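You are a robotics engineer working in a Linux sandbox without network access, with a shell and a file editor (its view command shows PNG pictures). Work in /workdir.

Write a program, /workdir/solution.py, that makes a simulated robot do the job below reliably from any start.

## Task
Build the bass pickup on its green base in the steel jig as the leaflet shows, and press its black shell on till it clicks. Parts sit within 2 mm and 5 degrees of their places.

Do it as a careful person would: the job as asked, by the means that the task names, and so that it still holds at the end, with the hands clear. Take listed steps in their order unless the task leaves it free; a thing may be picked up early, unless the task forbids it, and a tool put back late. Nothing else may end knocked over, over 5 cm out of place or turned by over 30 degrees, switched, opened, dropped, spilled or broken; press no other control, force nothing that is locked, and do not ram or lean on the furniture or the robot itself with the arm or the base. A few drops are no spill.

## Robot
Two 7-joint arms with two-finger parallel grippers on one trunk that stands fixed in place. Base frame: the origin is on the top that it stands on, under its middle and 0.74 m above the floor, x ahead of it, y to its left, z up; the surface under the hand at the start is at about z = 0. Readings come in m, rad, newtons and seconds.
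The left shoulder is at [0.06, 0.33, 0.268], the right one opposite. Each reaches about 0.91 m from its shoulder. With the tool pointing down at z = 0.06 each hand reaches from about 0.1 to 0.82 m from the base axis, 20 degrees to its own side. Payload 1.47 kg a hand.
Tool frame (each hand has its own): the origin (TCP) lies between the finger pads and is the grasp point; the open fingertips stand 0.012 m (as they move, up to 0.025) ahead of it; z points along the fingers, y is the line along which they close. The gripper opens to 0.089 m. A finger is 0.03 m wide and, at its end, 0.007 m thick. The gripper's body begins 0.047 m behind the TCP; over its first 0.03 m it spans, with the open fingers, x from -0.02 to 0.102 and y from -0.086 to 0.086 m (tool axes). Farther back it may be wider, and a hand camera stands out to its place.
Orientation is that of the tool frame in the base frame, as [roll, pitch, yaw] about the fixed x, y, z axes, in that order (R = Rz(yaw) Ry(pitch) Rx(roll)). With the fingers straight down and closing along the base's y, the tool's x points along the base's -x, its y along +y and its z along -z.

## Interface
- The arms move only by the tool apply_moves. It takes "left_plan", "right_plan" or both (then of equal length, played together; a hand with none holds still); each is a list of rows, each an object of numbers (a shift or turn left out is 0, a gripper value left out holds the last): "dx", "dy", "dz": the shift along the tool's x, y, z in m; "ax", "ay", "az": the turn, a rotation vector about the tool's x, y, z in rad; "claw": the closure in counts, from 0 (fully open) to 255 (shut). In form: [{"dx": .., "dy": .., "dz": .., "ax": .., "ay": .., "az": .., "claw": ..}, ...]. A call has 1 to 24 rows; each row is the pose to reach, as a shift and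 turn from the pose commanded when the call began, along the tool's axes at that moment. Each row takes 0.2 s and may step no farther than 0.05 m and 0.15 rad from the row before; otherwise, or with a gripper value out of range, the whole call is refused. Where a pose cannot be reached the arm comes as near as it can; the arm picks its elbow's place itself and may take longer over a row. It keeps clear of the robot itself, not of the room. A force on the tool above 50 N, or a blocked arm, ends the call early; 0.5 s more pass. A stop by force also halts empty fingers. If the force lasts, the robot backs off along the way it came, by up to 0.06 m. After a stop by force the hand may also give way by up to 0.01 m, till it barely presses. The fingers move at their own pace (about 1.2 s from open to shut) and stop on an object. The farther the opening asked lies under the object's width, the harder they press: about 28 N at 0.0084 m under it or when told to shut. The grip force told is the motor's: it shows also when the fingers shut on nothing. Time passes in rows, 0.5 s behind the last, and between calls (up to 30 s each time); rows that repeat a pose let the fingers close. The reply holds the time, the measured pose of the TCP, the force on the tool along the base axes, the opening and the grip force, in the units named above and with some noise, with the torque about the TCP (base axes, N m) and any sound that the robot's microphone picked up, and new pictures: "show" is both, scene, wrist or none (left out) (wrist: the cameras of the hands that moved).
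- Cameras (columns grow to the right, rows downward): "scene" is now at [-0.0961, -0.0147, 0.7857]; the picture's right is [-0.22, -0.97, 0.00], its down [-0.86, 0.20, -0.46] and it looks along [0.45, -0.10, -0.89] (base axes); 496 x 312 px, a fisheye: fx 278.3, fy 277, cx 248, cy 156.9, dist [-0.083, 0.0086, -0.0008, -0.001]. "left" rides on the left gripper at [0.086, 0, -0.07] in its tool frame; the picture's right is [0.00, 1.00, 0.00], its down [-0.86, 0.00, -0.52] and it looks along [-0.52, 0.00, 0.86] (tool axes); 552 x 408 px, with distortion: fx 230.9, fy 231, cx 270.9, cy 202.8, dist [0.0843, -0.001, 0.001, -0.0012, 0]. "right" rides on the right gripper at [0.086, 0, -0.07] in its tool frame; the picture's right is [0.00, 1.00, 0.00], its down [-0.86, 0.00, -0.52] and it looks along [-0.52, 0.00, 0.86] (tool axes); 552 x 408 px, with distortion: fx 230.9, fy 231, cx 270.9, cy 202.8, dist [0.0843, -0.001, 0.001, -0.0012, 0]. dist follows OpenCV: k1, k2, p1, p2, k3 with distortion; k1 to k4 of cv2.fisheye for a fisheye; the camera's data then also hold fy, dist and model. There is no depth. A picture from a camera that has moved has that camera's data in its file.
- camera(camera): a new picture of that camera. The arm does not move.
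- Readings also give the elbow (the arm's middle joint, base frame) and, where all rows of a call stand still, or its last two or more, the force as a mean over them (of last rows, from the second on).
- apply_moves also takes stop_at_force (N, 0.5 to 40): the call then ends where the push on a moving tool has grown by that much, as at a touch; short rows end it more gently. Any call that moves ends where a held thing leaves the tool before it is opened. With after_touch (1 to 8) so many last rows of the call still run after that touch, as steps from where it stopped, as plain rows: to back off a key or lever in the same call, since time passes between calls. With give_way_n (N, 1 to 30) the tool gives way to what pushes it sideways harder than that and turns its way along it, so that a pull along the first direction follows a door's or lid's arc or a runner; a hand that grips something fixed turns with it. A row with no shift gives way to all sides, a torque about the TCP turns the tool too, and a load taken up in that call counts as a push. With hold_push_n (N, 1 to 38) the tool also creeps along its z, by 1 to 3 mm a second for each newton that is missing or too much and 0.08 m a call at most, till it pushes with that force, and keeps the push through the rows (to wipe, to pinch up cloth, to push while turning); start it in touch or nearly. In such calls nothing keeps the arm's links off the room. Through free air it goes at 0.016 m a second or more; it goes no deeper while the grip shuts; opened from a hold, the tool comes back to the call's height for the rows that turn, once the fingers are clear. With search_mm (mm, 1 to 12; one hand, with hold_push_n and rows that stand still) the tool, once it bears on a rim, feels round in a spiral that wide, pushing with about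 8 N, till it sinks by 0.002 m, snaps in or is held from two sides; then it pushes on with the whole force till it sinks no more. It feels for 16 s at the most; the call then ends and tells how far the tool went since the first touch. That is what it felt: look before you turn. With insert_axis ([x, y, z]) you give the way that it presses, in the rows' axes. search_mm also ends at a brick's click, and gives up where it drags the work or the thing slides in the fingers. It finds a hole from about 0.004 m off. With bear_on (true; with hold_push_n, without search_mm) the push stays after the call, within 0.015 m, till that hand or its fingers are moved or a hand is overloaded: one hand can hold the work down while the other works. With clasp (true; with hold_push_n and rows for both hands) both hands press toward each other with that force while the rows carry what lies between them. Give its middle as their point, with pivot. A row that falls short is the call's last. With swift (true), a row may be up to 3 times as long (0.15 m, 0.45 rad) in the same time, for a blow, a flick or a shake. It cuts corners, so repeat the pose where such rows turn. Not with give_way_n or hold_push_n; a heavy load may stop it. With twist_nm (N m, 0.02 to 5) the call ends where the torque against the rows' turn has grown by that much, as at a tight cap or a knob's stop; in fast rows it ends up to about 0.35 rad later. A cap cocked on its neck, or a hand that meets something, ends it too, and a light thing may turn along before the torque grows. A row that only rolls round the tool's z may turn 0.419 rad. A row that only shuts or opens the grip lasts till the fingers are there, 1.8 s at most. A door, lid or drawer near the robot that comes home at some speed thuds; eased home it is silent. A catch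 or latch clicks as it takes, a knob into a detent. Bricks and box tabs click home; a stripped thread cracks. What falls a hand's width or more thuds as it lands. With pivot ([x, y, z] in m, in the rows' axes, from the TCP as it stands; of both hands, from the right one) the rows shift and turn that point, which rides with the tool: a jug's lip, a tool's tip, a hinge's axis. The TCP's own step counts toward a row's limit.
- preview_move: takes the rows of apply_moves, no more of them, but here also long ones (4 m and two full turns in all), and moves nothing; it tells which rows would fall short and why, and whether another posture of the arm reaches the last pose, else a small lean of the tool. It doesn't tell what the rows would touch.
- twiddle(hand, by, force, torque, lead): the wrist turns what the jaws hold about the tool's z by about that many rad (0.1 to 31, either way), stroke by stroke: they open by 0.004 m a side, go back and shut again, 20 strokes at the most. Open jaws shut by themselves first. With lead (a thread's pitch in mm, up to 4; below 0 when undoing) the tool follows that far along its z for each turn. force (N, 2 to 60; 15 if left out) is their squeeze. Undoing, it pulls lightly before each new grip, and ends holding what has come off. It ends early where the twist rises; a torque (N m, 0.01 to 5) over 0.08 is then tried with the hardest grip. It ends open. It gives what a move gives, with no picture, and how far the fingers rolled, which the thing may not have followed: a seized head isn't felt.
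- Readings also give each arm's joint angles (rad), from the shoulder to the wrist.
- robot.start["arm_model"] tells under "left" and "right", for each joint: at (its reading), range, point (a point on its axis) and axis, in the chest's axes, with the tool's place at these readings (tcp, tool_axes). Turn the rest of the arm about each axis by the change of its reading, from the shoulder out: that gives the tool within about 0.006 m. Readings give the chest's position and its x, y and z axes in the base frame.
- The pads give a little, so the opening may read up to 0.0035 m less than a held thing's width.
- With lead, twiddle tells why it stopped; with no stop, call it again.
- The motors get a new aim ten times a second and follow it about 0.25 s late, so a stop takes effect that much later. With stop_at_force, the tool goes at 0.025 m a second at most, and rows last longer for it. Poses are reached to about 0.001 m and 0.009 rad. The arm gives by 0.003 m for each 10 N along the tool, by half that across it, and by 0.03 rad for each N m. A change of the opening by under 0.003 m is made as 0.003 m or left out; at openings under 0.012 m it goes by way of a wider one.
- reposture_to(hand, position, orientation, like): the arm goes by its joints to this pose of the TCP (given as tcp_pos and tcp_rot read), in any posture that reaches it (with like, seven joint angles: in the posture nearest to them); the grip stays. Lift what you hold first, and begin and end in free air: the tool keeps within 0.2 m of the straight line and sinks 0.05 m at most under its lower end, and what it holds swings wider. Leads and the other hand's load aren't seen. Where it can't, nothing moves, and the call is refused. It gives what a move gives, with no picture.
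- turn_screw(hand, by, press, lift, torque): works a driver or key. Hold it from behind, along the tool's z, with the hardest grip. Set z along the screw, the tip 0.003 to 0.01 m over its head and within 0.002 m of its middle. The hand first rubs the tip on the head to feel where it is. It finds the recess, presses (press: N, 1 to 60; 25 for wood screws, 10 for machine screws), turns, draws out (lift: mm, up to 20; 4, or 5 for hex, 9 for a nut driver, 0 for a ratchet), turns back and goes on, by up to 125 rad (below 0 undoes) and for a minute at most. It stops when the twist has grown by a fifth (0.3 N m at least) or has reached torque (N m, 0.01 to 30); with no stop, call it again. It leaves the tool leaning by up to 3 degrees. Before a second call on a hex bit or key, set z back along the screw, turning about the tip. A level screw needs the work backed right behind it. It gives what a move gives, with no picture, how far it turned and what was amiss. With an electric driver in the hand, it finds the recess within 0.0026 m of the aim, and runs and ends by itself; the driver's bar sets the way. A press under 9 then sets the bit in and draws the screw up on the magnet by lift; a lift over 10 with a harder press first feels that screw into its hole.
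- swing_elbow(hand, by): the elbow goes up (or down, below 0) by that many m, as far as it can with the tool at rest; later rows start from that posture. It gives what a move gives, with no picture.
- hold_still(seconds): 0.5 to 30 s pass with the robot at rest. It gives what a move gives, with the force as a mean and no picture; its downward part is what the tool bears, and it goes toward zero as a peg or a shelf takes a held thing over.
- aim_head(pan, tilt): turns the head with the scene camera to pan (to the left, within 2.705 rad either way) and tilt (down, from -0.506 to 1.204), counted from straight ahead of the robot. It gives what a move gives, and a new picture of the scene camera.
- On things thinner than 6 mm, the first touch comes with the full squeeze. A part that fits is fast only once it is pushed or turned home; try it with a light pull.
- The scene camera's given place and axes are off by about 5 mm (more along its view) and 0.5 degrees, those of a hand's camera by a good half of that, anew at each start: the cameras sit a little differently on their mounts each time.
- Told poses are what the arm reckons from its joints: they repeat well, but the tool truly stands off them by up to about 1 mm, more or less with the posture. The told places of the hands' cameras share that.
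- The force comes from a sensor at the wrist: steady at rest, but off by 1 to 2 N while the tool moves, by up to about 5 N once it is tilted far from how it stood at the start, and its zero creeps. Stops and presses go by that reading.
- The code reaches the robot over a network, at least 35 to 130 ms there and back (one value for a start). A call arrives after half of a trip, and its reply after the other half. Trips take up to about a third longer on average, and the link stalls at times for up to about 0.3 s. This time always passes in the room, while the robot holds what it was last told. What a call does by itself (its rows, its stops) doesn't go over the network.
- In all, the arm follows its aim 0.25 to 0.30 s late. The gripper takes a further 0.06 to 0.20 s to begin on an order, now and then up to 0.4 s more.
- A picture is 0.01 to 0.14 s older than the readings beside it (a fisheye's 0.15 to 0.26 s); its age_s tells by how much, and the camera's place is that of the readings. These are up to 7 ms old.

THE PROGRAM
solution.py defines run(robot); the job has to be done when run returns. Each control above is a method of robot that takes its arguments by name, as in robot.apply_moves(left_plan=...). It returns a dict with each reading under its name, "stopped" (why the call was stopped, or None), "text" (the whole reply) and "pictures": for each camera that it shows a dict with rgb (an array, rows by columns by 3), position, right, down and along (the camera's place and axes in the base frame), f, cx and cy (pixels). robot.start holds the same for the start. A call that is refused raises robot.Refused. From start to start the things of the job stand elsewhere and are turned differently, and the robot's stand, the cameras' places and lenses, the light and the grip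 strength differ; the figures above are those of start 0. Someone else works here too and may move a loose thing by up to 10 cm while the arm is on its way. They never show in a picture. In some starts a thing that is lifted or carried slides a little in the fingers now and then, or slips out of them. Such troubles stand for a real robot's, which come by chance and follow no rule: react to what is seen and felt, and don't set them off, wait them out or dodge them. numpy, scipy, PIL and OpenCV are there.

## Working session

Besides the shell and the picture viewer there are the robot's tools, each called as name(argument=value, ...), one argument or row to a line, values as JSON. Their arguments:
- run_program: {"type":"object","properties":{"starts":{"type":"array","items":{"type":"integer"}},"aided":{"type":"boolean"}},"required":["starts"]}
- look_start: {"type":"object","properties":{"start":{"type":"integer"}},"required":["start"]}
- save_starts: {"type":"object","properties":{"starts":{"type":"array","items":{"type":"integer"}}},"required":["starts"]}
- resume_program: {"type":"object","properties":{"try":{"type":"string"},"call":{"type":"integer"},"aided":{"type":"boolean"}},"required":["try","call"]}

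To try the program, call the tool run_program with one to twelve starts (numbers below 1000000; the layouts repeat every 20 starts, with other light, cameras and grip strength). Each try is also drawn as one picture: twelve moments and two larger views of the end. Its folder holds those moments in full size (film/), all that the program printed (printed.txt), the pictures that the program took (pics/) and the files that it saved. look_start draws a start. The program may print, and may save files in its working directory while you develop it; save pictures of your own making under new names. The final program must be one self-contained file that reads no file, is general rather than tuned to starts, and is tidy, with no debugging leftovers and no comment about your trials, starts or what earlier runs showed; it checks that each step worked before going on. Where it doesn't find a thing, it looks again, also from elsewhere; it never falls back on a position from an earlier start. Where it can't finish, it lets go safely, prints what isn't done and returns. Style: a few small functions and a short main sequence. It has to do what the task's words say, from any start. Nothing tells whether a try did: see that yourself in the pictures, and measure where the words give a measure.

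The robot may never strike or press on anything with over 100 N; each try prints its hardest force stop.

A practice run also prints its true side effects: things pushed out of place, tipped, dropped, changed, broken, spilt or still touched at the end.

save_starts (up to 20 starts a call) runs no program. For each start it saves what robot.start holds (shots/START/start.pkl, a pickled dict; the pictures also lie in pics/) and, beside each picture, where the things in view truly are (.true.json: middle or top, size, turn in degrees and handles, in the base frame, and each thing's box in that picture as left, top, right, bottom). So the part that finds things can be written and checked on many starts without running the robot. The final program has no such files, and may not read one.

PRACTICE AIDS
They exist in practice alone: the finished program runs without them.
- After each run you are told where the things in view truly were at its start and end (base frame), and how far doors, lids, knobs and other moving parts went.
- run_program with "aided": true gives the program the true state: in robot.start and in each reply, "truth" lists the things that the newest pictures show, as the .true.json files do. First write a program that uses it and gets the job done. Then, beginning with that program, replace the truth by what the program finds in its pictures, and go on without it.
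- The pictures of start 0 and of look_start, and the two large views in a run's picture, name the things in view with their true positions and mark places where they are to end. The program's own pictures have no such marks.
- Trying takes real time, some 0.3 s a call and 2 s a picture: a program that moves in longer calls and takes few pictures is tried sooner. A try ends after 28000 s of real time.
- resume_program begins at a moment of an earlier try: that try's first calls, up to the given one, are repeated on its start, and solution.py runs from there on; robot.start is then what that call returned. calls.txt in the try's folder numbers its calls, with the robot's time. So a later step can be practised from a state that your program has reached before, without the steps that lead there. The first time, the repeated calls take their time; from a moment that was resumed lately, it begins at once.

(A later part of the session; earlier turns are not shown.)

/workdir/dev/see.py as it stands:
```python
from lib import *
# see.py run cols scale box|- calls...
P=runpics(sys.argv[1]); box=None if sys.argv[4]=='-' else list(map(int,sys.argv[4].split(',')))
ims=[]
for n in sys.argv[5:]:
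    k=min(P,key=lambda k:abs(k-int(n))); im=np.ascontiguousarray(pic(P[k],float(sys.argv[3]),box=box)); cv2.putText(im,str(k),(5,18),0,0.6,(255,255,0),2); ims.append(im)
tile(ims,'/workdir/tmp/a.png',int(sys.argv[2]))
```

run_program(
  starts=[21,35,33,39,25,24,28,23,32,22],
  aided=true,
)

```text
start 21: the program ran to its end; ended at 990 s after 611 calls; force stops 0; side effects: none; picture: runs/030_start21/film.png
truly, at the start (base frame, m): ferrite bar middle [0.303, 0.235, 0.018], turned -81.0 degrees; keeper bar middle [0.358, 0.244, 0.018], turned -81.0 degrees; keeper bar middle [0.412, 0.253, 0.018], turned -81.0 degrees; pickup coil middle [0.229, -0.044, 0.006], turned 31.0 degrees; pickup coil middle [0.396, 0.043, 0.006], turned -161.0 degrees; pole piece middle [0.485, 0.234, 0.008], turned -81.0 degrees; pole piece middle [0.346, -0.244, 0.008], turned 178.0 degrees; pole piece middle [0.498, -0.161, 0.008], turned 75.0 degrees; pole piece middle [0.377, 0.163, 0.008], turned 97.0 degrees; pole piece middle [0.481, 0.044, 0.008], turned 130.0 degrees; pole piece middle [0.342, -0.019, 0.008], turned 160.0 degrees; pole piece middle [0.398, 0.108, 0.008], turned 168.0 degrees; pickup shell middle [0.106, 0.156, 0.011], turned 102.0 degrees; pole stand middle [0.416, -0.11, 0.006], turned -90.0 degrees; leaflet middle [0.624, 0.127, 0.133], turned -90.0 degrees; pickup base middle [0.291, 0.09, 0.023], turned -90.0 degrees
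truly, at the end (base frame, m): keeper bar middle [0.28, 0.09, 0.018], turned -90.0 degrees; keeper bar middle [0.304, 0.09, 0.018], turned 90.0 degrees; pickup coil middle [0.28, 0.09, 0.028], turned 90.0 degrees; pickup coil middle [0.304, 0.09, 0.028], turned -90.0 degrees; pole piece middle [0.304, 0.099, 0.03], turned -12.0 degrees; pole piece middle [0.28, 0.061, 0.03], turned -100.0 degrees; pole piece middle [0.303, 0.118, 0.03], turned -135.0 degrees; pole piece middle [0.28, 0.118, 0.03], turned -103.0 degrees; pole piece middle [0.28, 0.099, 0.03], turned -54.0 degrees; pickup shell middle [0.291, 0.09, 0.026], turned -90.0 degrees; scrap tray middle [0.366, 0.51, 0.014], turned -90.0 degrees; pole stand middle [0.416, -0.11, 0.006], turned -90.0 degrees; rusty plate middle [0.366, 0.9, 0.019], turned 0.0 degrees
the keeper bar is no longer at [0.285 0.364 0.   ]
calls 611 pics 160 cpu 86

start 35: the program ran to its end; ended at 1038 s after 606 calls; force stops 0; side effects: none; picture: runs/030_start35/film.png
truly, at the start (base frame, m): ferrite bar middle [0.231, 0.186, 0.018], turned -95.0 degrees; keeper bar middle [0.285, 0.181, 0.018], turned -95.0 degrees; keeper bar middle [0.34, 0.175, 0.018], turned -95.0 degrees; pickup coil middle [0.211, -0.182, 0.006], turned 87.0 degrees; pickup coil middle [0.394, -0.361, 0.006], turned 163.0 degrees; pole piece middle [0.37, 0.019, 0.008], turned -133.0 degrees; pole piece middle [0.324, -0.099, 0.008], turned -56.0 degrees; pole piece middle [0.422, 0.06, 0.008], turned 180.0 degrees; pole piece middle [0.321, -0.318, 0.008], turned -167.0 degrees; pole piece middle [0.379, -0.069, 0.008], turned 115.0 degrees; pole piece middle [0.274, -0.28, 0.008], turned 176.0 degrees; pole piece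 middle [0.333, -0.019, 0.008], turned -47.0 degrees; pole piece middle [0.41, -0.071, 0.008], turned 26.0 degrees; pickup shell middle [0.116, -0.009, 0.011], turned -96.0 degrees; leaflet middle [0.561, 0.026, 0.133], turned -96.0 degrees; pole stand middle [0.366, -0.21, 0.006], turned -90.0 degrees
truly, at the end (base frame, m): ferrite bar middle [0.242, -0.009, 0.018], turned -90.0 degrees; keeper bar middle [0.23, -0.01, 0.018], turned 90.0 degrees; keeper bar middle [0.253, -0.009, 0.018], turned 90.0 degrees; pole piece middle [0.253, 0.019, 0.03], turned 160.0 degrees; pole piece middle [0.23, -0.001, 0.03], turned 39.0 degrees; pole piece middle [0.229, 0.019, 0.03], turned 122.0 degrees; pole piece middle [0.253, -0.019, 0.03], turned 47.0 degrees; pickup shell middle [0.241, -0.01, 0.026], turned 90.0 degrees; scrap tray middle [0.316, 0.41, 0.014], turned -90.0 degrees; pole stand middle [0.366, -0.21, 0.006], turned -90.0 degrees; leaflet middle [0.59, 0.61, 0.133], turned -90.0 degrees
calls 602 pics 151 cpu 92

start 33: the program ran to its end; ended at 509 s after 235 calls; force stops 0; side effects: none; picture: runs/030_start33/film.png
truly, at the start (base frame, m): ferrite bar middle [0.169, 0.236, 0.018], turned -106.0 degrees; keeper bar middle [0.222, 0.221, 0.018], turned -106.0 degrees; keeper bar middle [0.275, 0.206, 0.018], turned -106.0 degrees; pickup coil middle [0.109, -0.01, 0.006], turned -5.0 degrees; pickup coil middle [0.326, -0.092, 0.006], turned -170.0 degrees; pole piece middle [0.293, -0.265, 0.008], turned 113.0 degrees; pole piece middle [0.343, 0.033, 0.008], turned 138.0 degrees; pole piece middle [0.359, 0.178, 0.008], turned 68.0 degrees; pickup shell middle [0.399, 0.037, 0.011], turned -99.0 degrees;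 pole stand middle [0.366, -0.21, 0.006], turned -90.0 degrees; leaflet middle [0.564, -0.013, 0.133], turned -85.0 degrees; ribbed board middle [0.222, 0.221, 0.007], turned -106.0 degrees; pickup base middle [0.241, -0.01, 0.023], turned -90.0 degrees; scrap tray middle [0.316, 0.41, 0.014], turned -90.0 degrees
truly, at the end (base frame, m): ferrite bar middle [0.169, 0.236, 0.018], turned -106.0 degrees; keeper bar middle [0.229, -0.009, 0.019], turned 90.0 degrees; keeper bar middle [0.253, -0.009, 0.019], turned 90.0 degrees; pickup coil middle [0.109, -0.01, 0.006], turned -5.0 degrees; pickup coil middle [0.326, -0.092, 0.006], turned -170.0 degrees; pole piece middle [0.134, -0.189, 0.008], turned 12.0 degrees; pole piece middle [0.293, -0.265, 0.008], turned 113.0 degrees; pole piece middle [0.359, 0.178, 0.008], turned 68.0 degrees; pole piece middle [0.27, -0.151, 0.008], turned 93.0 degrees; pole piece middle [0.227, -0.334, 0.008], turned 130.0 degrees; pole piece middle [0.125, -0.085, 0.008], turned 130.0 degrees; pickup shell middle [0.399, 0.037, 0.011], turned -99.0 degrees; scrap tray middle [0.316, 0.41, 0.014], turned -90.0 degrees; pole stand middle [0.366, -0.21, 0.006], turned -90.0 degrees; leaflet middle [0.589, 0.61, 0.133], turned -90.0 degrees
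no ferrite bar was found within reach; not done: ferrite bar, coil, coil, pole piece, pole piece, pole piece, pole piece, pole piece, pole piece, pole piece, pole piece, shell, pressing the shell home
calls 235 pics 73 cpu 112

start 39: the program ran to its end; ended at 1363 s after 831 calls; force stops 0; side effects: none; picture: runs/030_start39/film.png
truly, at the start (base frame, m): ferrite bar middle [0.096, 0.157, 0.018], turned -86.0 degrees; keeper bar middle [0.151, 0.161, 0.018], turned -86.0 degrees; keeper bar middle [0.205, 0.164, 0.018], turned -86.0 degrees; pickup coil middle [0.205, -0.288, 0.006], turned -161.0 degrees; pickup coil middle [0.093, 0.048, 0.006], turned -61.0 degrees; pole piece middle [0.381, -0.145, 0.008], turned 33.0 degrees; pole piece middle [0.387, -0.335, 0.008], turned -126.0 degrees; pole piece middle [0.326, -0.109, 0.008], turned -37.0 degrees; pole piece middle [0.378, -0.039, 0.008], turned -1.0 degrees; pickup shell middle [0.33, 0.124, 0.011], turned 29.0 degrees; leaflet middle [0.53, -0.042, 0.133], turned -90.0 degrees; pole stand middle [0.316, -0.21, 0.006], turned -90.0 degrees; pickup base middle [0.191, -0.01, 0.023], turned -90.0 degrees; ribbed board middle [0.151, 0.161, 0.007], turned -86.0 degrees
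truly, at the end (base frame, m): pickup coil middle [0.179, -0.009, 0.028], turned -90.0 degrees; pickup coil middle [0.202, -0.009, 0.028], turned 90.0 degrees; pole piece middle [0.203, -0.019, 0.03], turned -45.0 degrees; pole piece middle [0.179, 0.0, 0.03], turned -134.0 degrees; pole piece middle [0.179, -0.019, 0.03], turned 88.0 degrees; pole piece middle [0.202, 0.0, 0.03], turned -44.0 degrees; pickup shell middle [0.191, -0.009, 0.026], turned -90.0 degrees; scrap tray middle [0.266, 0.41, 0.014], turned -90.0 degrees; leaflet middle [0.539, 0.61, 0.133], turned -90.0 degrees; pole stand middle [0.316, -0.21, 0.006], turned -90.0 degrees; leaflet middle [0.53, -0.042, 0.133], turned -90.0 degrees
the keeper bar is no longer at [0.213 0.165 0.014]
the fingers missed the keeper bar
the keeper bar is no longer under the hand
the fingers missed the keeper bar
the keeper bar is no longer at [0.31 0.24 0.  ]
the ferrite bar does not go in
the ferrite bar is no longer under the hand
the pole piece is no longer at [0.126 0.019 0.   ]
calls 795 pics 211 cpu 156

start 25: the program ran to its end; ended at 1141 s after 680 calls; force stops 0; side effects: none; picture: runs/030_start25/film.png
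truly, at the start (base frame, m): ferrite bar middle [0.176, 0.283, 0.018], turned -119.0 degrees; keeper bar middle [0.224, 0.256, 0.018], turned -119.0 degrees; keeper bar middle [0.272, 0.229, 0.018], turned -119.0 degrees; pickup coil middle [0.102, -0.046, 0.006], turned 59.0 degrees; pickup coil middle [0.249, -0.177, 0.006], turned 15.0 degrees; pole piece middle [0.253, -0.1, 0.008], turned -173.0 degrees; pole piece middle [0.338, -0.019, 0.008], turned -127.0 degrees; pole piece middle [0.346, -0.266, 0.008], turned 49.0 degrees; pole piece middle [0.244, -0.067, 0.008], turned 84.0 degrees; pickup shell middle [0.385, 0.076, 0.011], turned 136.0 degrees; leaflet middle [0.567, 0.012, 0.133], turned -89.0 degrees; pole stand middle [0.366, -0.16, 0.006], turned -90.0 degrees; pickup base middle [0.241, 0.04, 0.023], turned -90.0 degrees; scrap tray middle [0.316, 0.46, 0.014], turned -90.0 degrees; dome knob middle [0.316, 0.608, 0.053], turned -90.0 degrees; knurled nut middle [0.316, 0.608, 0.039], turned -90.0 degrees
truly, at the end (base frame, m): ferrite bar middle [0.242, 0.04, 0.018], turned 90.0 degrees; keeper bar middle [0.23, 0.04, 0.018], turned 90.0 degrees; keeper bar middle [0.254, 0.04, 0.018], turned 90.0 degrees; pickup coil middle [0.23, 0.04, 0.028], turned 90.0 degrees; pole piece middle [0.23, 0.011, 0.03], turned -107.0 degrees; pole piece middle [0.23, 0.049, 0.03], turned -46.0 degrees; pole piece middle [0.254, 0.049, 0.03], turned -45.0 degrees; pole piece middle [0.23, 0.069, 0.03], turned 164.0 degrees; pole piece middle [0.23, 0.03, 0.03], turned 88.0 degrees; pickup shell middle [0.241, 0.04, 0.026], turned -91.0 degrees; scrap tray middle [0.316, 0.46, 0.014], turned -90.0 degrees; pole stand middle [0.366, -0.16, 0.006],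 turned -90.0 degrees; leaflet middle [0.589, 0.66, 0.133], turned -90.0 degrees
the ferrite bar is no longer at [0.36  0.315 0.   ]
calls 673 pics 166 cpu 107

start 24: the program ran to its end; ended at 913 s after 558 calls; force stops 0; side effects: none; picture: runs/030_start24/film.png
truly, at the start (base frame, m): ferrite bar middle [0.274, 0.149, 0.018], turned -108.0 degrees; keeper bar middle [0.327, 0.132, 0.018], turned -108.0 degrees; keeper bar middle [0.379, 0.115, 0.018], turned -108.0 degrees; pickup coil middle [0.234, -0.168, 0.006], turned -4.0 degrees; pickup coil middle [0.132, 0.004, 0.006], turned -76.0 degrees; pole piece middle [0.466, -0.355, 0.008], turned 15.0 degrees; pole piece middle [0.459, -0.452, 0.008], turned -163.0 degrees; pole piece middle [0.336, -0.159, 0.008], turned 41.0 degrees; pole piece middle [0.419, 0.027, 0.008], turned 178.0 degrees; pickup shell middle [0.385, -0.061, 0.011], turned -91.0 degrees; leaflet middle [0.623, -0.069, 0.133], turned -89.0 degrees; pickup base middle [0.291, -0.06, 0.023], turned -90.0 degrees; pole stand middle [0.416, -0.26, 0.006], turned -90.0 degrees; ribbed board middle [0.327, 0.132, 0.007], turned -108.0 degrees
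truly, at the end (base frame, m): keeper bar middle [0.304, -0.059, 0.018], turned 90.0 degrees; pickup coil middle [0.304, -0.059, 0.028], turned 90.0 degrees; pickup coil middle [0.28, -0.059, 0.028], turned 90.0 degrees; pole piece middle [0.28, -0.031, 0.03], turned 91.0 degrees; pole piece middle [0.28, -0.05, 0.03], turned -56.0 degrees; pole piece middle [0.28, -0.069, 0.03], turned 176.0 degrees; pole piece middle [0.304, -0.069, 0.03], turned 79.0 degrees; pole piece middle [0.304, -0.05, 0.03], turned 108.0 degrees; pickup shell middle [0.291, -0.059, 0.026], turned -90.0 degrees; chrome plate middle [0.366, 0.56, 0.035], turned -90.0 degrees; rusty plate middle [0.366, 0.75, 0.019], turned 0.0 degrees; pole stand middle [0.416, -0.26, 0.006], turned -90.0 degrees; plate rest middle [0.366, 0.75, 0.009], turned -90.0 degrees; scrap tray middle [0.366, 0.36, 0.014], turned -90.0 degrees; leaflet middle [0.623, -0.069, 0.133], turned -89.0 degrees
calls 558 pics 146 cpu 104

start 28: the program ran to its end; ended at 1005 s after 619 calls; force stops 0; side effects: none; picture: runs/030_start28/film.png
truly, at the start (base frame, m): ferrite bar middle [0.241, 0.278, 0.018], turned -117.0 degrees; keeper bar middle [0.29, 0.254, 0.018], turned -117.0 degrees; keeper bar middle [0.339, 0.229, 0.018], turned -117.0 degrees; pickup coil middle [0.136, -0.002, 0.006], turned -85.0 degrees; pickup coil middle [0.264, -0.21, 0.006], turned -165.0 degrees; pole piece middle [0.356, -0.092, 0.008], turned 33.0 degrees; pole piece middle [0.331, -0.126, 0.008], turned -52.0 degrees; pole piece middle [0.352, -0.243, 0.008], turned -10.0 degrees; pole piece middle [0.481, -0.172, 0.008], turned 105.0 degrees; pole piece middle [0.486, -0.247, 0.008], turned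 -94.0 degrees; pickup shell middle [0.439, -0.006, 0.011], turned -30.0 degrees; pole stand middle [0.416, -0.16, 0.006], turned -90.0 degrees; pickup base middle [0.291, 0.04, 0.023], turned -90.0 degrees; ribbed board middle [0.29, 0.254, 0.007], turned -117.0 degrees; leaflet middle [0.62, 0.103, 0.133], turned -87.0 degrees; scrap tray middle [0.366, 0.46, 0.014], turned -90.0 degrees
truly, at the end (base frame, m): pickup shell middle [0.291, 0.041, 0.026], turned 90.0 degrees; dome knob middle [0.366, 0.608, 0.053], turned -90.0 degrees; chrome plate middle [0.366, 0.66, 0.035], turned -90.0 degrees; scrap tray middle [0.366, 0.46, 0.014], turned -90.0 degrees; pole stand middle [0.416, -0.16, 0.006], turned -90.0 degrees; rusty plate middle [0.366, 0.85, 0.019], turned 0.0 degrees; plate rest middle [0.366, 0.85, 0.009], turned -90.0 degrees
the coil is no longer under the hand
calls 619 pics 164 cpu 80

start 23: the program ran to its end; ended at 1784 s after 1124 calls; force stops 0; side effects: none; picture: runs/030_start23/film.png
truly, at the start (base frame, m): ferrite bar middle [0.195, 0.208, 0.018], turned -112.0 degrees; keeper bar middle [0.247, 0.187, 0.018], turned -112.0 degrees; keeper bar middle [0.298, 0.167, 0.018], turned -112.0 degrees; pickup coil middle [0.096, -0.152, 0.006], turned -82.0 degrees; pickup coil middle [0.342, 0.04, 0.006], turned -132.0 degrees; pole piece middle [0.269, -0.205, 0.008], turned 137.0 degrees; pole piece middle [0.34, -0.107, 0.008], turned 85.0 degrees; pole piece middle [0.334, -0.056, 0.008], turned -114.0 degrees; pole piece middle [0.527, -0.186, 0.008], turned -15.0 degrees; pole piece middle [0.434, -0.223, 0.008], turned -159.0 degrees; pole piece middle [0.435, -0.356, 0.008], turned 177.0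 degrees; pole piece middle [0.531, -0.258, 0.008], turned -1.0 degrees; pickup shell middle [0.259, -0.294, 0.011], turned -108.0 degrees; leaflet middle [0.563, 0.056, 0.133], turned -95.0 degrees; pole stand middle [0.366, -0.21, 0.006], turned -90.0 degrees; pickup base middle [0.241, -0.01, 0.023], turned -90.0 degrees
truly, at the end (base frame, m): pole piece middle [0.253, -0.038, 0.03], turned 76.0 degrees; pickup shell middle [0.241, -0.01, 0.026], turned -90.0 degrees; scrap tray middle [0.316, 0.41, 0.014], turned -90.0 degrees; pole stand middle [0.366, -0.21, 0.006], turned -90.0 degrees; leaflet middle [0.59, 0.61, 0.133], turned -90.0 degrees
the pole piece is not in the fingers
the pole piece is not in the fingers
the fingers met something beside the lying pole piece
the fingers met something beside the lying pole piece
the fingers met something beside the lying pole piece
the lying pole piece is no longer under the hand
the pole piece does not come to lie straight
the pole piece does not come to lie straight
calls 1123 pics 275 cpu 185

start 32: the program ran to its end; ended at 1153 s after 682 calls; force stops 0; side effects: none; picture: runs/030_start32/film.png
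truly, at the start (base frame, m): ferrite bar middle [0.198, 0.291, 0.018], turned -111.0 degrees; keeper bar middle [0.25, 0.271, 0.018], turned -111.0 degrees; keeper bar middle [0.301, 0.252, 0.018], turned -111.0 degrees; pickup coil middle [0.206, -0.126, 0.006], turned -122.0 degrees; pickup coil middle [0.157, -0.276, 0.006], turned 8.0 degrees; pole piece middle [0.317, 0.155, 0.008], turned -2.0 degrees; pole piece middle [0.354, 0.019, 0.008], turned 168.0 degrees; pole piece middle [0.191, -0.051, 0.008], turned 7.0 degrees; pole piece middle [0.291, 0.154, 0.008], turned -79.0 degrees; pole piece middle [0.309, -0.294, 0.008], turned 124.0 degrees; pole piece middle [0.282, -0.122, 0.008], turned -135.0 degrees; pole piece middle [0.245, -0.324, 0.008], turned 28.0 degrees; pole piece middle [0.341, -0.234, 0.008], turned -155.0 degrees; pickup shell middle [0.45, 0.006, 0.011], turned 152.0 degrees; pickup base middle [0.291, 0.04, 0.023], turned -90.0 degrees; leaflet middle [0.628, -0.05, 0.133], turned -89.0 degrees
truly, at the end (base frame, m): pickup shell middle [0.291, 0.041, 0.026], turned 90.0 degrees; dome knob middle [0.366, 0.608, 0.053], turned -90.0 degrees; chrome plate middle [0.366, 0.66, 0.035], turned -90.0 degrees; scrap tray middle [0.366, 0.46, 0.014], turned -90.0 degrees; pole stand middle [0.417, -0.16, 0.006], turned -90.0 degrees; rusty plate middle [0.366, 0.85, 0.019], turned 0.0 degrees; plate rest middle [0.366, 0.85, 0.009], turned -90.0 degrees; ribbed board middle [0.25, 0.271, 0.007], turned -111.0 degrees
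the ferrite bar is not in the fingers
the coil is not in the fingers
the coil is not in the fingers
calls 682 pics 180 cpu 113

start 22: the program ran to its end; ended at 995 s after 581 calls; force stops 0; side effects: none; picture: runs/030_start22/film.png
truly, at the start (base frame, m): ferrite bar middle [0.301, 0.276, 0.018], turned -111.0 degrees; keeper bar middle [0.353, 0.256, 0.018], turned -111.0 degrees; keeper bar middle [0.404, 0.237, 0.018], turned -111.0 degrees; pickup coil middle [0.402, -0.282, 0.006], turned 146.0 degrees; pickup coil middle [0.305, -0.161, 0.006], turned 83.0 degrees; pole piece middle [0.372, -0.005, 0.008], turned -86.0 degrees; pole piece middle [0.371, 0.089, 0.008], turned 116.0 degrees; pole piece middle [0.541, -0.275, 0.008], turned -100.0 degrees; pole piece middle [0.435, 0.034, 0.008], turned 102.0 degrees; pole piece middle [0.442, 0.084, 0.008], turned -28.0 degrees; pole piece middle [0.32, -0.083, 0.008], turned 132.0 degrees; pickup shell middle [0.164, 0.071, 0.011], turned 38.0 degrees; pole stand middle [0.416, -0.16, 0.006], turned -90.0 degrees; leaflet middle [0.605, 0.015, 0.133], turned -92.0 degrees; pickup base middle [0.291, 0.04, 0.023], turned -90.0 degrees; ribbed board middle [0.353, 0.256, 0.007], turned -111.0 degrees
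truly, at the end (base frame, m): ferrite bar middle [0.291, 0.041, 0.018], turned -90.0 degrees; keeper bar middle [0.279, 0.041, 0.018], turned 90.0 degrees; keeper bar middle [0.303, 0.041, 0.018], turned -90.0 degrees; pole piece middle [0.279, 0.069, 0.03], turned 134.0 degrees; pole piece middle [0.303, 0.05, 0.03], turned 74.0 degrees; pole piece middle [0.279, 0.031, 0.03], turned 144.0 degrees; pole piece middle [0.279, 0.05, 0.03], turned -105.0 degrees; pole piece middle [0.303, 0.069, 0.03], turned 4.0 degrees; pickup shell middle [0.291, 0.04, 0.026], turned 91.0 degrees; scrap tray middle [0.366, 0.46, 0.014], turned -90.0 degrees; pole stand middle [0.416, -0.16, 0.006], turned -90.0 degrees; rusty plate middle [0.366, 0.85, 0.019], turned 0.0 degrees; plate rest middle [0.366, 0.85, 0.009], turned -90.0 degrees
calls 581 pics 152 cpu 96
```

```bash
cd /workdir; rm -rf src_v1; cp -r src src_v2; python dev/sum.py 030_start33 190 30;  grep -v "round ()" runs/030_start33/log.txt | cut -c1-330 | awk 'NR<9 || /ferr/' | head -30
```

```text
030_start33 | 0:in+2.7 S14.3 v1.0 t0.0 | 1:v1.0 t0.1 | 2:
   [2] 234 !! no ferrite bar was found within reach; not done: ferrite bar, coil, coil, pole piece, pole piece, pole piece, pole piece, pole piece, pole piece, pole piece, pole piece, shell, pressi
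1 scene (0.47 0.60)
14   plate 0.75 [0.0 -0.2 0.6]
15 jig right 4 <241.6 -9.7 0.7|-0.0 0.1 -90.0> 0.77 [-2.1 0.2 -0.2 -0.1 2.6 -9.7]
38   plate 0.08 [0.2 0.1 0.7]
39 jig left 4 <240.1 -9.7 0.1|-0.1 0.1 -89.9> 0.77 [0.4 -2.0 6.6 -2.7 -1.3 1.5]
49 stock ((shel <399.0 37.3 0.0|0.0 0.0 81.0> 0.87) (coil <108.0 -10.7 0.0|0.0 0.0 174.0> 0.86) (coil <325.5 -91.7 0.0|0.0 0.0 12.0> 0.81) (pole <226.5 -333.2 0.0|0.0 0.0 0.0> 0.79) (pole <358.5 178.3 0.0|0.0 0.0 0.0> 0.73) (pole <342.0 32.8 0.0|0.0 0.0 0.0> 0.70) (pole <292.5 -264.2 0.0|0.0 0.0 0.0> 0.69) (pole <133.5 -189.2 0.
57 STEP 0 keeper bar
62 round ((pole <341.5 33.3 0.0|0.0 0.0 0.0> 0.81))
155 STEP 2 ferrite bar
161 round ((ferr <164.5 236.3 7.0|0.0 0.0 75.0> 0.90) (shel <190.0 216.8 0.0|0.0 0.0 165.0> 0.62) (pole <358.0 177.8 0.0|0.0 0.0 0.0> 0.71))
169 round ((ferr <171.5 236.3 7.0|0.0 0.0 75.0> 0.70))
215 round ((ferr <169.5 232.8 7.0|0.0 0.0 72.0> 0.89))
234 !! no ferrite bar was found within reach; not done: ferrite bar, coil, coil, pole piece, pole piece, pole piece, pole piece, pole piece, pole piece, pole piece, pole piece, shell, pressing the shell home
```

```bash
cd /workdir; for s in 21 35 39 25 24 28 32 22; do python dev/sum.py 030_start$s 150 60 | grep -v REFUSED | sed 's/v1.0 //g; s/v0.9 //g'; grep -c REFUSED runs/030_start$s/log.txt; done
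```

```text
030_start21 | 0:t0.1 | 1:t0.1 | 2:t0.3 | 3:t0.5 | 4:t0.4 
   5:t0.0 | 6:t-0.1 | 7:t-0.1 | 8:in+9.1 S23.7 v0.8 t0.0 | 9:LOAD0.36 t-0.4 | 10:LOAD0.24 t-0.2 | 11:t0.1 | 12:t-0.1 | 13:in+17.1 S15.5 v0.8 t1.0 t0.4* t-0.2*
   [1] 129   put <285.0 364.5 0.0|0.0 0.0 54.9> [0.2 -0.1 0.4] [-0.3 -0.2 0.7] 10.80
   [1] 134 !! the keeper bar is no longer at [0.285 0.364 0.   ]
0
030_start35 | 0:t0.3 | 1:t0.1 | 2:t2.7 t0.1 | 3:t0.1 | 4:in+5.0 S27.9 t0.2 
   5:t0.0 | 6:t-0.1 | 7:t-0.0 | 8:in+9.3 S24.7 t0.1 | 9:LOAD0.31 in+9.6 S24.5 t0.1 | 10:LOAD0.21 in+9.3 S24.4 t0.2 | 11:in+2.6 S25.1 v0.8 t0.2 | 12:t0.2 | 13:in+17.7 S14.9 t1.6 t0.5* t0.3*
   [13] 558   put <235.0 -184.8 0.0|0.0 0.0 -96.4> [0.2 -0.0 -1.3] [2.2 0.5 1.3] 52.00
4
030_start39 | 0:v0.1 v0.0 LOAD0.26 in+1.9 S13.9 t0.1 | 1:v0.0 in+2.3 S14.8 t0.1 | 2:LOAD0.08 in+4.4 S21.4 v0.1 v0.1 t0.3 | 3:in+11.7 S20.8 t0.4 | 4:t0.4 
   5:t0.3 | 6:t0.5 | 7:t0.3 | 8:t0.4 | 9:in+2.6 S26.6 t0.2 | 10:t0.4 | 11:t0.4 | 12:t0.3 | 13:LOAD0.33 in+18.8 S15.7 v0.8 t2.3 t-0.2* t0.9*
   [0] 64 !! the keeper bar is no longer at [0.213 0.165 0.014]
   [0] 82 !! the fingers missed the keeper bar
   [0] 114 !! the keeper bar is no longer under the hand
   [0] 147   put <310.0 239.8 0.0|0.0 0.0 -86.3> [-0.4 0.1 0.0] [-0.4 -0.1 1.1] 8.80
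   [1] 203 !! the fingers missed the keeper bar
   [1] 242   put <310.0 239.8 0.0|0.0 0.0 96.6> [-0.7 0.3 -0.2] [-0.6 -0.2 0.9] 10.80
   [1] 248 !! the keeper bar is no longer at [0.31 0.24 0.  ]
   [1] 276   put <310.0 14.8 0.0|0.0 0.0 83.3> [-0.8 0.4 -0.4] [0.0 0.4 1.3] 8.80
   [2] 347 !! the ferrite bar does not go in
   [2] 350   put <310.0 -10.2 0.0|0.0 0.0 -90.2> [0.4 -0.2 -0.0] [-0.3 0.1 1.0] 10.80
   [2] 377 !! the ferrite bar is no longer under the hand
   [12] 716 !! the pole piece is no longer at [0.126 0.019 0.   ]
36
030_start25 | 0:in+1.6 S14.5 t0.1 | 1:t-0.1 | 2:t1.8 t-0.2 | 3:t-0.1 | 4:t-0.2 
   5:t-0.2 | 6:t-0.5 | 7:t-0.2 | 8:t-0.3 | 9:LOAD0.26 t0.0 | 10:LOAD0.30 t-0.3 | 11:LOAD0.29 t-0.3 | 12:t-0.4 | 13:in+18.1 S15.1 v0.8 t1.2 t0.5* t0.2*
   [0] 98   put <360.0 314.9 0.0|0.0 0.0 60.5> [0.4 -0.3 0.7] [0.4 -0.2 2.5] 8.70
   [2] 206   put <360.0 314.9 0.0|0.0 0.0 -74.8> [0.5 0.4 4.8] [1.2 -0.1 1.8] 56.10
   [2] 211 !! the ferrite bar is no longer at [0.36  0.315 0.   ]
   [2] 228   put <360.0 314.9 0.0|0.0 0.0 -164.5> [-0.2 -0.2 -1.3] [0.5 0.2 1.3] 6.90
   [2] 248   put <360.0 314.9 0.0|0.0 0.0 105.3> [-0.2 -0.2 5.2] [0.0 0.6 0.5] 56.10
7
030_start24 | 0:t-0.3 | 1:t-0.1 | 2:t-0.1 | 3:t-0.2 | 4:t-0.0 
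   5:t-0.2 | 6:t-0.3 | 7:LOAD0.14 v0.8 t-0.6 | 8:v0.8 t-0.6 | 9:LOAD0.36 t-0.6 | 10:LOAD0.33 t-0.3 | 11:t-0.3 | 12:t-0.6 | 13:v0.8 t1.4 t-0.0* t0.1*
0
030_start28 | 0:t0.1 | 1:in+1.9 S14.0 t-0.1 | 2:LOAD0.30 t2.5 t2.6 t2.4 t0.1 | 3:v0.0 t-0.2 | 4:t0.2 
   5:t-0.2 | 6:t-0.3 | 7:t-0.4 | 8:t-0.3 | 9:LOAD0.32 t-0.6 | 10:LOAD0.31 t-0.5 | 11:t-0.4 | 12:t-0.5 | 13:in+18.1 S15.8 t1.2 t0.1* t-0.3*
   [3] 248 !! the coil is no longer under the hand
0
030_start32 | 0:t0.4 | 1:t0.5 | 2:v0.1 t2.0 t0.4 | 3:t0.7 | 4:v0.0 v0.0 t0.3 
   5:t0.5 | 6:t0.5 | 7:t0.3 | 8:in+3.1 S26.0 t0.4 | 9:t0.3 | 10:LOAD0.15 t0.3 | 11:t0.2 | 12:t-0.1 | 13:t1.7 t1.3* t0.7*
   [2] 184   put <160.0 114.4 0.0|0.0 0.0 68.5> [-0.0 0.2 -0.6] [0.0 -0.3 1.4] 10.90
   [2] 200   opening 0.00 <217.1 74.3 89.5|-179.8 0.2 -8.0> stopped (left hand): the held thing left
   [2] 200 !! the ferrite bar is not in the fingers
   [2] 213   stray ferrite bar <219.0 61.8 1.5|0.0 -1.9 -11.6> 0.50 TRUE [-3.3 0.5 -1.4] yaw -0 tilt 180
   [4] 312   opening 0.00 <301.4 24.2 83.3|179.3 14.9 -87.6> stopped (left hand): the held thing left
   [4] 312 !! the coil is not in the fingers
   [4] 349   opening 0.00 <334.6 -129.1 76.9|180.0 -0.1 28.3> stopped in row 6 (right hand): the held 
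   [4] 349 !! the coil is not in the fingers
0
030_start22 | 0:in+2.6 S14.9 t0.1 | 1:t0.2 | 2:t0.4 | 3:t0.4 | 4:t0.2 
   5:in+9.5 S24.9 t0.3 | 6:t0.3 | 7:t0.3 | 8:t0.2 | 9:in+8.0 S24.2 t0.1 | 10:t-0.1 | 11:t0.1 | 12:t0.2 | 13:in+17.7 S14.9 v0.8 t1.7 t0.8* t0.5*
0
```

```bash
cd /workdir; for s in 21 35 39 25 28 22 23 32 24; do awk -v s=$s '$2=="STEP"{st=$3} $2=="pick"{side=($0~/ left /)?"L":"R"} $2=="load"{ld=$3" "$4" "$5" "$6" "$7" "$8} $2=="base"{bs=$3" "$4" "$8} $2=="search"{print s,st,side,"ld",ld,"| b",bs,"| S",$3,$4,$5}' runs/030_start$s/log.txt; done
```

```text
21 8 L ld <-1.2 -0.0 0.3|0.0 -0.1 -0.0> 0.70 | b <-0.8 0.9 0.59 | S 23.70 [1.2 1.6]
21 13 R ld <-1.3 -0.0 -0.1|0.0 -0.3 0.0> 1.00 | b <0.0 0.5 0.39 | S 15.48 [0.1 -2.5]
35 4 R ld <-0.6 0.1 0.4|-0.0 0.9 0.1> 0.76 | b <0.3 0.8 0.54 | S 27.95 [-0.1 -1.5]
35 8 R ld <-0.8 -0.0 0.2|-0.0 -0.0 -0.0> 0.75 | b <0.4 1.0 0.39 | S 24.73 [0.4 0.8]
35 9 R ld <-0.5 -0.0 0.1|0.0 -0.1 0.0> 0.31 | b <0.0 0.1 0.40 | S 24.51 [-1.1 0.8]
35 10 R ld <0.7 0.0 -0.2|-0.0 0.2 0.0> 0.21 | b <0.5 0.9 0.31 | S 24.43 [-1.7 -0.8]
35 11 R ld <0.5 0.0 -0.1|-0.0 0.1 -0.0> 0.51 | b <0.0 -1.4 0.38 | S 25.13 [2.0 -2.9]
35 13 R ld <-1.2 0.1 -0.5|0.0 0.0 0.0> 0.81 | b <0.6 0.3 0.24 | S 14.94 [-1.4 -1.8]
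39 0 L ld <-0.1 0.0 -0.4|-0.0 -1.9 0.0> 0.26 | b <-0.7 0.2 0.17 | S 13.92 [-5.1 0.4]
39 1 R ld <-0.1 -0.0 0.1|0.0 -0.1 -0.0> 0.52 | b <0.1 -0.4 0.66 | S 14.81 [-0.5 0.1]
39 2 L ld <1.0 -0.0 -0.3|0.0 -0.4 -0.0> 0.08 | b <-1.3 0.7 0.16 | S 21.36 [3.2 -0.0]
39 3 R ld <-1.1 -0.0 0.3|0.0 0.5 -0.0> 0.74 | b <0.1 0.7 0.57 | S 20.81 [0.2 -2.1]
39 9 R ld <-1.2 0.0 0.3|-0.0 -0.4 -0.0> 0.44 | b <0.2 -0.3 0.40 | S 26.58 [1.7 0.2]
39 13 L ld <-0.9 0.0 0.5|-0.0 0.9 -0.0> 0.33 | b <-1.3 -0.4 0.19 | S 15.73 [-4.6 0.8]
25 0 L ld <-0.2 0.0 0.3|-0.0 0.5 0.0> 0.66 | b <0.0 0.6 0.78 | S 14.53 [0.6 0.8]
25 13 R ld <-1.3 -0.1 -0.1|0.0 -0.1 -0.1> 0.81 | b <0.0 0.9 0.35 | S 15.07 [0.2 -1.7]
28 1 L ld <-0.5 0.0 0.3|-0.0 0.4 0.0> 0.62 | b <-0.1 -0.2 0.68 | S 14.04 [-0.6 -0.8]
28 13 R ld <-0.7 0.2 -0.1|-0.0 -0.0 0.0> 0.90 | b <-0.3 0.9 0.32 | S 15.82 [-1.8 -0.5]
22 0 L ld <-0.6 0.0 0.2|-0.0 -0.1 0.0> 0.66 | b <-0.5 0.6 0.77 | S 14.93 [-1.1 1.3]
22 5 R ld <0.6 0.0 -0.1|-0.0 0.1 0.0> 0.42 | b <0.6 -0.2 0.67 | S 24.93 [1.1 3.7]
22 9 R ld <-0.7 -0.0 0.2|0.0 0.0 -0.0> 0.58 | b <-0.2 0.2 0.43 | S 24.18 [-1.7 -2.5]
22 13 R ld <-1.0 0.0 0.1|-0.0 0.1 0.1> 0.83 | b <0.9 -0.0 0.30 | S 14.89 [-0.8 0.3]
23 1 L ld <-1.5 0.0 0.1|-0.0 -0.4 0.0> 0.52 | b <-1.2 -0.3 0.70 | S 13.28 [-0.1 0.8]
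23 13 R ld <-0.3 -0.1 0.5|0.0 0.1 -0.0> 0.95 | b <0.2 0.6 0.32 | S 15.06 [-1.8 -2.6]
32 8 R ld <-0.2 0.0 0.0|-0.0 -0.1 -0.0> 0.91 | b <0.2 1.0 0.43 | S 26.01 [-2.9 0.1]
```

```bash
cd /workdir; python dev/sum.py 030_start23 150 60 | grep -v REFUSED | sed 's/v1.0 //g; s/v0.9 //g'; grep -c REFUSED runs/030_start23/log.txt;  awk '$1>=236 && $1<=262' runs/030_start28/log.txt | cut -c1-220
```

```text
030_start23 | 0:t0.3 | 1:in+2.7 S13.3 t0.1 | 2:LOAD0.35 t0.2 | 3:t0.1 | 4:t0.5 
   5:t-0.3 | 6:t-0.1 | 7:t0.1 | 8:t-0.1 | 9:t-0.0 | 10:v0.0 LOAD0.33 t-0.1 | 11:t-0.0 | 12:v0.0 v0.1 v0.0 v0.0 v0.1 v0.0 v0.0 t-0.1 | 13:in+17.1 S15.1 v0.8 t1.6 t0.5* t0.5*
   [10] 433   HEARD reposture_to heard: thud
   [10] 433   opening 0.00 <470.9 -178.3 142.0|-172.8 -0.4 -60.4> stopped (right hand): the held thing lef
   [10] 433 !! the pole piece is not in the fingers
   [10] 462   put <460.0 -359.3 0.0|0.0 0.0 165.2> [-0.1 -0.6 0.1] [0.3 -0.1 0.5] 9.20
   [10] 491   put <460.0 -359.3 0.0|0.0 0.0 -114.6> [-0.1 -0.1 0.7] [0.4 -0.2 0.4] 9.20
   [12] 577   opening 0.00 <269.6 -88.2 89.4|-179.9 0.2 107.3> stopped (right hand): the held thing lef
   [12] 577 !! the pole piece is not in the fingers
   [12] 605   put <235.0 -159.3 0.0|0.0 0.0 155.8> [0.6 0.4 0.1] [-0.1 0.0 0.8] 9.20
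   [12] 618 !! the fingers met something beside the lying pole piece
   [12] 647   put <235.0 -159.3 0.0|0.0 0.0 -24.1> [0.1 -0.0 -0.1] [-0.2 -0.3 0.8] 9.20
   [12] 660 !! the fingers met something beside the lying pole piece
   [12] 689   put <235.0 -159.3 0.0|0.0 0.0 -24.2> [0.1 0.6 -0.3] [0.3 0.2 0.1] 9.20
   [12] 707   put <235.0 -159.3 0.0|0.0 0.0 156.5> [0.6 -0.1 -0.1] [-0.3 0.5 0.0] 9.20
   [12] 725   put <235.0 -159.3 0.0|0.0 0.0 -23.9> [0.4 0.6 -0.0] [0.4 0.0 0.6] 9.20
   [12] 738 !! the fingers met something beside the lying pole piece
   [12] 767   put <235.0 -159.3 0.0|0.0 0.0 -24.6> [-0.1 0.3 0.1] [-0.4 -0.4 1.2] 9.20
   [12] 785   put <485.0 -359.3 0.0|0.0 0.0 139.8> [0.1 0.3 0.0] [-0.1 0.0 0.6] 9.20
   [12] 796 !! the lying pole piece is no longer under the hand
   [12] 827   put <485.0 -359.3 0.0|0.0 0.0 -42.6> [0.1 -0.3 -0.1] [-0.4 -0.2 0.7] 9.20
   [12] 845   put <485.0 -359.3 0.0|0.0 0.0 -39.6> [-0.0 0.2 -0.2] [-0.3 -0.4 0.4] 9.20
   [12] 863   put <485.0 -359.3 0.0|0.0 0.0 95.7> [0.3 -0.0 -0.2] [-0.6 0.2 0.6] 9.20
   [12] 881   put <485.0 -359.3 0.0|0.0 0.0 138.0> [0.4 0.0 0.3] [0.0 -0.2 0.4] 9.20
   [12] 899   put <485.0 -359.3 0.0|0.0 0.0 -39.1> [-0.1 0.4 -0.1] [-0.6 0.0 1.0] 9.20
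   [12] 901 !! the pole piece does not come to lie straight
   [12] 932   put <485.0 -359.3 0.0|0.0 0.0 -39.0> [0.1 0.6 -0.1] [-0.3 0.2 0.8] 9.20
   [12] 950   put <485.0 -359.3 0.0|0.0 0.0 -84.0> [0.6 1.1 -0.0] [-0.3 0.6 0.4] 9.20
   [12] 972   put <485.0 -359.3 0.0|0.0 0.0 -85.9> [0.6 -0.1 0.2] [-0.2 1.1 0.1] 9.20
   [12] 990   put <485.0 -359.3 0.0|0.0 0.0 -86.1> [0.5 -0.1 0.1] [0.0 0.8 0.1] 9.70
   [12] 1007   put <485.0 -359.3 0.0|0.0 0.0 -57.5> [0.2 -0.6 0.4] [-0.1 1.0 -0.2] 9.20
   [12] 1009 !! the pole piece does not come to lie straight
   [12] 1046   put <485.0 -334.3 0.0|0.0 0.0 27.4> [0.4 1.0 0.7] [0.7 0.0 0.4] 9.20
1
236   shows 2 1.00 TRUE [0.4 -0.9 0.3] yaw 0 tilt 0
239   touch 0.11 4 False
240   base <-0.0 0.8 0.1|0.0 0.0 -0.1> 0.74 TRUE [0.5 0.3 11.8] yaw 0 tilt 0
240 STEP 3 coil
243 pick coil right <263.0 -208.5 0.0|0.0 0.0 15.0> 0.90 0.00 0 0.00 0
248   fit <263.1 -209.3 -0.4|0.0 -0.0 15.0> 0.08 1 TRUE [-58.1 11.8 0.4] yaw 0 tilt 0
248 !! the coil is no longer under the hand
253   lost [([0.136, -0.002, 0.006], 0.0, -85.0, 0), ([0.204, -0.213, 0.006], 0.0, -165.0, 0)]
260   shows 3 0.02 TRUE [-43.1 142.6 -22.1] yaw 5 tilt 0
260   stray coil <206.1 150.5 7.0|-45.8 2.4 109.1> -0.00 TRUE [-120.7 89.6 74.8] yaw -14 tilt 0
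262 round ((coil <203.9 -212.4 0.0|0.0 0.0 15.0> 0.91) (pole <349.4 -242.4 0.0|0.0 0.0 0.0> 0.78))
```

```bash
cd /workdir; awk '$1>=590 && $1<=900' runs/030_start23/log.txt | grep -v "shows\|stray\|lost\|round" | cut -c1-170 | head -60; cd dev; python see.py 030_start23 3 1 - 610 615 618 712 717 720
```

```text
592 pick lying pole piece right <319.1 -145.2 0.0|0.0 0.0 156.0> 0.70 0.00 0 9.00 0
597   fit <318.9 -145.7 -0.0|-0.0 0.0 155.8> 0.28 1 TRUE [-0.6 1.1 -1.0] yaw 85 tilt 90
600   down [0.0 0.7 1.6] [-0.1 -0.3 0.5] True
605   put <235.0 -159.3 0.0|0.0 0.0 155.8> [0.6 0.4 0.1] [-0.1 0.0 0.8] 9.20
610 pick lying pole piece right <234.5 -158.3 0.0|0.0 0.0 156.0> 0.71 0.00 0 0 1.20
615   fit <234.9 -157.7 0.0|0.0 0.0 155.8> 0.50 1 TRUE [-0.7 1.1 -1.0] yaw -90 tilt 90
618   down [-0.0 0.0 11.9] [-0.8 -0.6 0.0] True
618 !! the fingers met something beside the lying pole piece
634 pick lying pole piece right <235.5 -158.6 0.0|0.0 0.0 156.0> 0.70 180.00 0 0 0
639   fit <234.8 -158.1 -0.0|0.0 0.0 155.9> 0.35 1 TRUE [-0.6 0.8 -1.0] yaw -90 tilt 90
642   down [0.5 0.5 1.5] [0.0 -0.4 0.1] True
647   put <235.0 -159.3 0.0|0.0 0.0 -24.1> [0.1 -0.0 -0.1] [-0.2 -0.3 0.8] 9.20
652 pick lying pole piece right <236.0 -159.8 0.0|0.0 0.0 156.0> 0.70 0.00 0 0 1.20
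657   fit <235.4 -158.6 0.0|0.0 0.0 155.9> 0.50 1 TRUE [-1.1 1.0 -1.0] yaw -90 tilt 90
660   down [-0.9 0.1 11.2] [-0.3 -0.3 0.7] True
660 !! the fingers met something beside the lying pole piece
676 pick lying pole piece right <235.1 -159.4 0.0|0.0 0.0 156.0> 0.76 180.00 0 5.00 0
681   fit <235.8 -159.6 0.0|-0.0 -0.0 155.7> 0.46 1 TRUE [-0.4 0.3 -1.0] yaw -90 tilt 90
684   down [0.2 0.4 1.6] [-0.5 -0.6 0.7] True
689   put <235.0 -159.3 0.0|0.0 0.0 -24.2> [0.1 0.6 -0.3] [0.3 0.2 0.1] 9.20
694 pick lying pole piece right <234.5 -158.3 0.0|0.0 0.0 156.0> 0.72 0.00 0 0 0
699   fit <234.8 -157.4 0.0|0.0 0.0 156.4> 0.37 1 TRUE [-1.2 2.3 -1.0] yaw 90 tilt 90
702   down [0.0 0.5 1.5] [-0.1 0.6 0.1] True
707   put <235.0 -159.3 0.0|0.0 0.0 156.5> [0.6 -0.1 -0.1] [-0.3 0.5 0.0] 9.20
712 pick lying pole piece right <234.5 -158.3 0.0|0.0 0.0 156.0> 0.72 180.00 0 -5.00 0
717   fit <235.7 -159.3 -0.0|-0.0 -0.0 156.0> 0.42 1 TRUE [-0.5 0.6 -1.0] yaw -89 tilt 90
720   down [0.4 -0.0 1.7] [0.0 0.0 0.6] True
725   put <235.0 -159.3 0.0|0.0 0.0 -23.9> [0.4 0.6 -0.0] [0.4 0.0 0.6] 9.20
730 pick lying pole piece right <236.0 -158.3 0.0|0.0 0.0 156.0> 0.72 0.00 0 0 1.20
735   fit <235.7 -157.7 -0.0|0.0 0.0 155.9> 0.40 1 TRUE [-0.8 1.0 -1.0] yaw -90 tilt 90
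738   down [-0.2 0.2 10.7] [-0.1 -0.1 -0.3] True
738 !! the fingers met something beside the lying pole piece
754 pick lying pole piece right <234.7 -158.4 0.0|0.0 0.0 156.0> 0.76 180.00 0 9.00 0
759   fit <235.6 -158.6 0.0|0.0 -0.0 155.5> 0.44 1 TRUE [-0.5 0.2 -1.0] yaw -89 tilt 90
762   down [0.5 0.7 1.5] [-0.7 -0.3 0.5] True
767   put <235.0 -159.3 0.0|0.0 0.0 -24.6> [-0.1 0.3 0.1] [-0.4 -0.4 1.2] 9.20
772 pick lying pole piece right <234.5 -158.3 0.0|0.0 0.0 156.0> 0.71 28.65 0 0 0
777   fit <234.8 -157.4 0.0|0.0 0.0 156.1> 0.43 1 TRUE [-1.3 2.3 -1.0] yaw 90 tilt 90
780   down [-0.3 0.2 1.1] [-0.3 0.0 0.2] True
785   put <485.0 -359.3 0.0|0.0 0.0 139.8> [0.1 0.3 0.0] [-0.1 0.0 0.6] 9.20
790 pick lying pole piece right <487.5 -361.3 0.0|0.0 0.0 141.0> 0.74 180.00 0 0 1.20
796   fit <487.9 -361.0 -0.0|0.0 0.0 141.0> 0.10 1 TRUE [-0.6 2.1 0.0] yaw 89 tilt 90
796 !! the lying pole piece is no longer under the hand
814 pick lying pole piece right <486.4 -361.8 0.0|0.0 0.0 138.0> 0.58 0.00 0 0 0
819   fit <486.1 -362.3 -0.0|-0.0 0.0 137.5> 0.31 1 TRUE [-1.2 -0.1 0.0] yaw -87 tilt 90
822   down [0.2 0.3 1.5] [-0.3 0.1 0.3] True
827   put <485.0 -359.3 0.0|0.0 0.0 -42.6> [0.1 -0.3 -0.1] [-0.4 -0.2 0.7] 9.20
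832 pick lying pole piece right <487.5 -355.3 0.0|0.0 0.0 141.0> 0.75 180.00 0 0 0
837   fit <487.3 -356.4 -0.0|-0.0 -0.0 140.4> 0.50 1 TRUE [-1.0 -0.0 -2.0] yaw 88 tilt 90
840   down [0.3 0.1 1.6] [0.2 0.1 0.6] True
845   put <485.0 -359.3 0.0|0.0 0.0 -39.6> [-0.0 0.2 -0.2] [-0.3 -0.4 0.4] 9.20
850 pick lying pole piece right <484.5 -358.3 0.0|0.0 0.0 141.0> 0.76 0.00 0 5.00 0
855   fit <484.6 -359.5 -0.0|-0.0 -0.0 140.6> 0.21 1 TRUE [-0.6 0.1 -2.0] yaw 89 tilt 90
858   down [-0.0 0.7 1.4] [-0.4 -0.1 0.3] True
863   put <485.0 -359.3 0.0|0.0 0.0 95.7> [0.3 -0.0 -0.2] [-0.6 0.2 0.6] 9.20
868 pick lying pole piece right <484.5 -358.3 0.0|0.0 0.0 93.0> 0.74 0.00 0 -5.00 0
873   fit <484.1 -359.3 -0.0|-0.0 0.0 93.1> 0.35 1 TRUE [-0.8 -0.8 -2.0] yaw -87 tilt 90
876   down [-0.2 0.5 1.2] [-0.2 -0.3 0.6] True
881   put <485.0 -359.3 0.0|0.0 0.0 138.0> [0.4 0.0 0.3] [0.0 -0.2 0.4] 9.20
886 pick lying pole piece right <484.5 -359.8 0.0|0.0 0.0 141.0> 0.72 180.00 0 5.00 0
```

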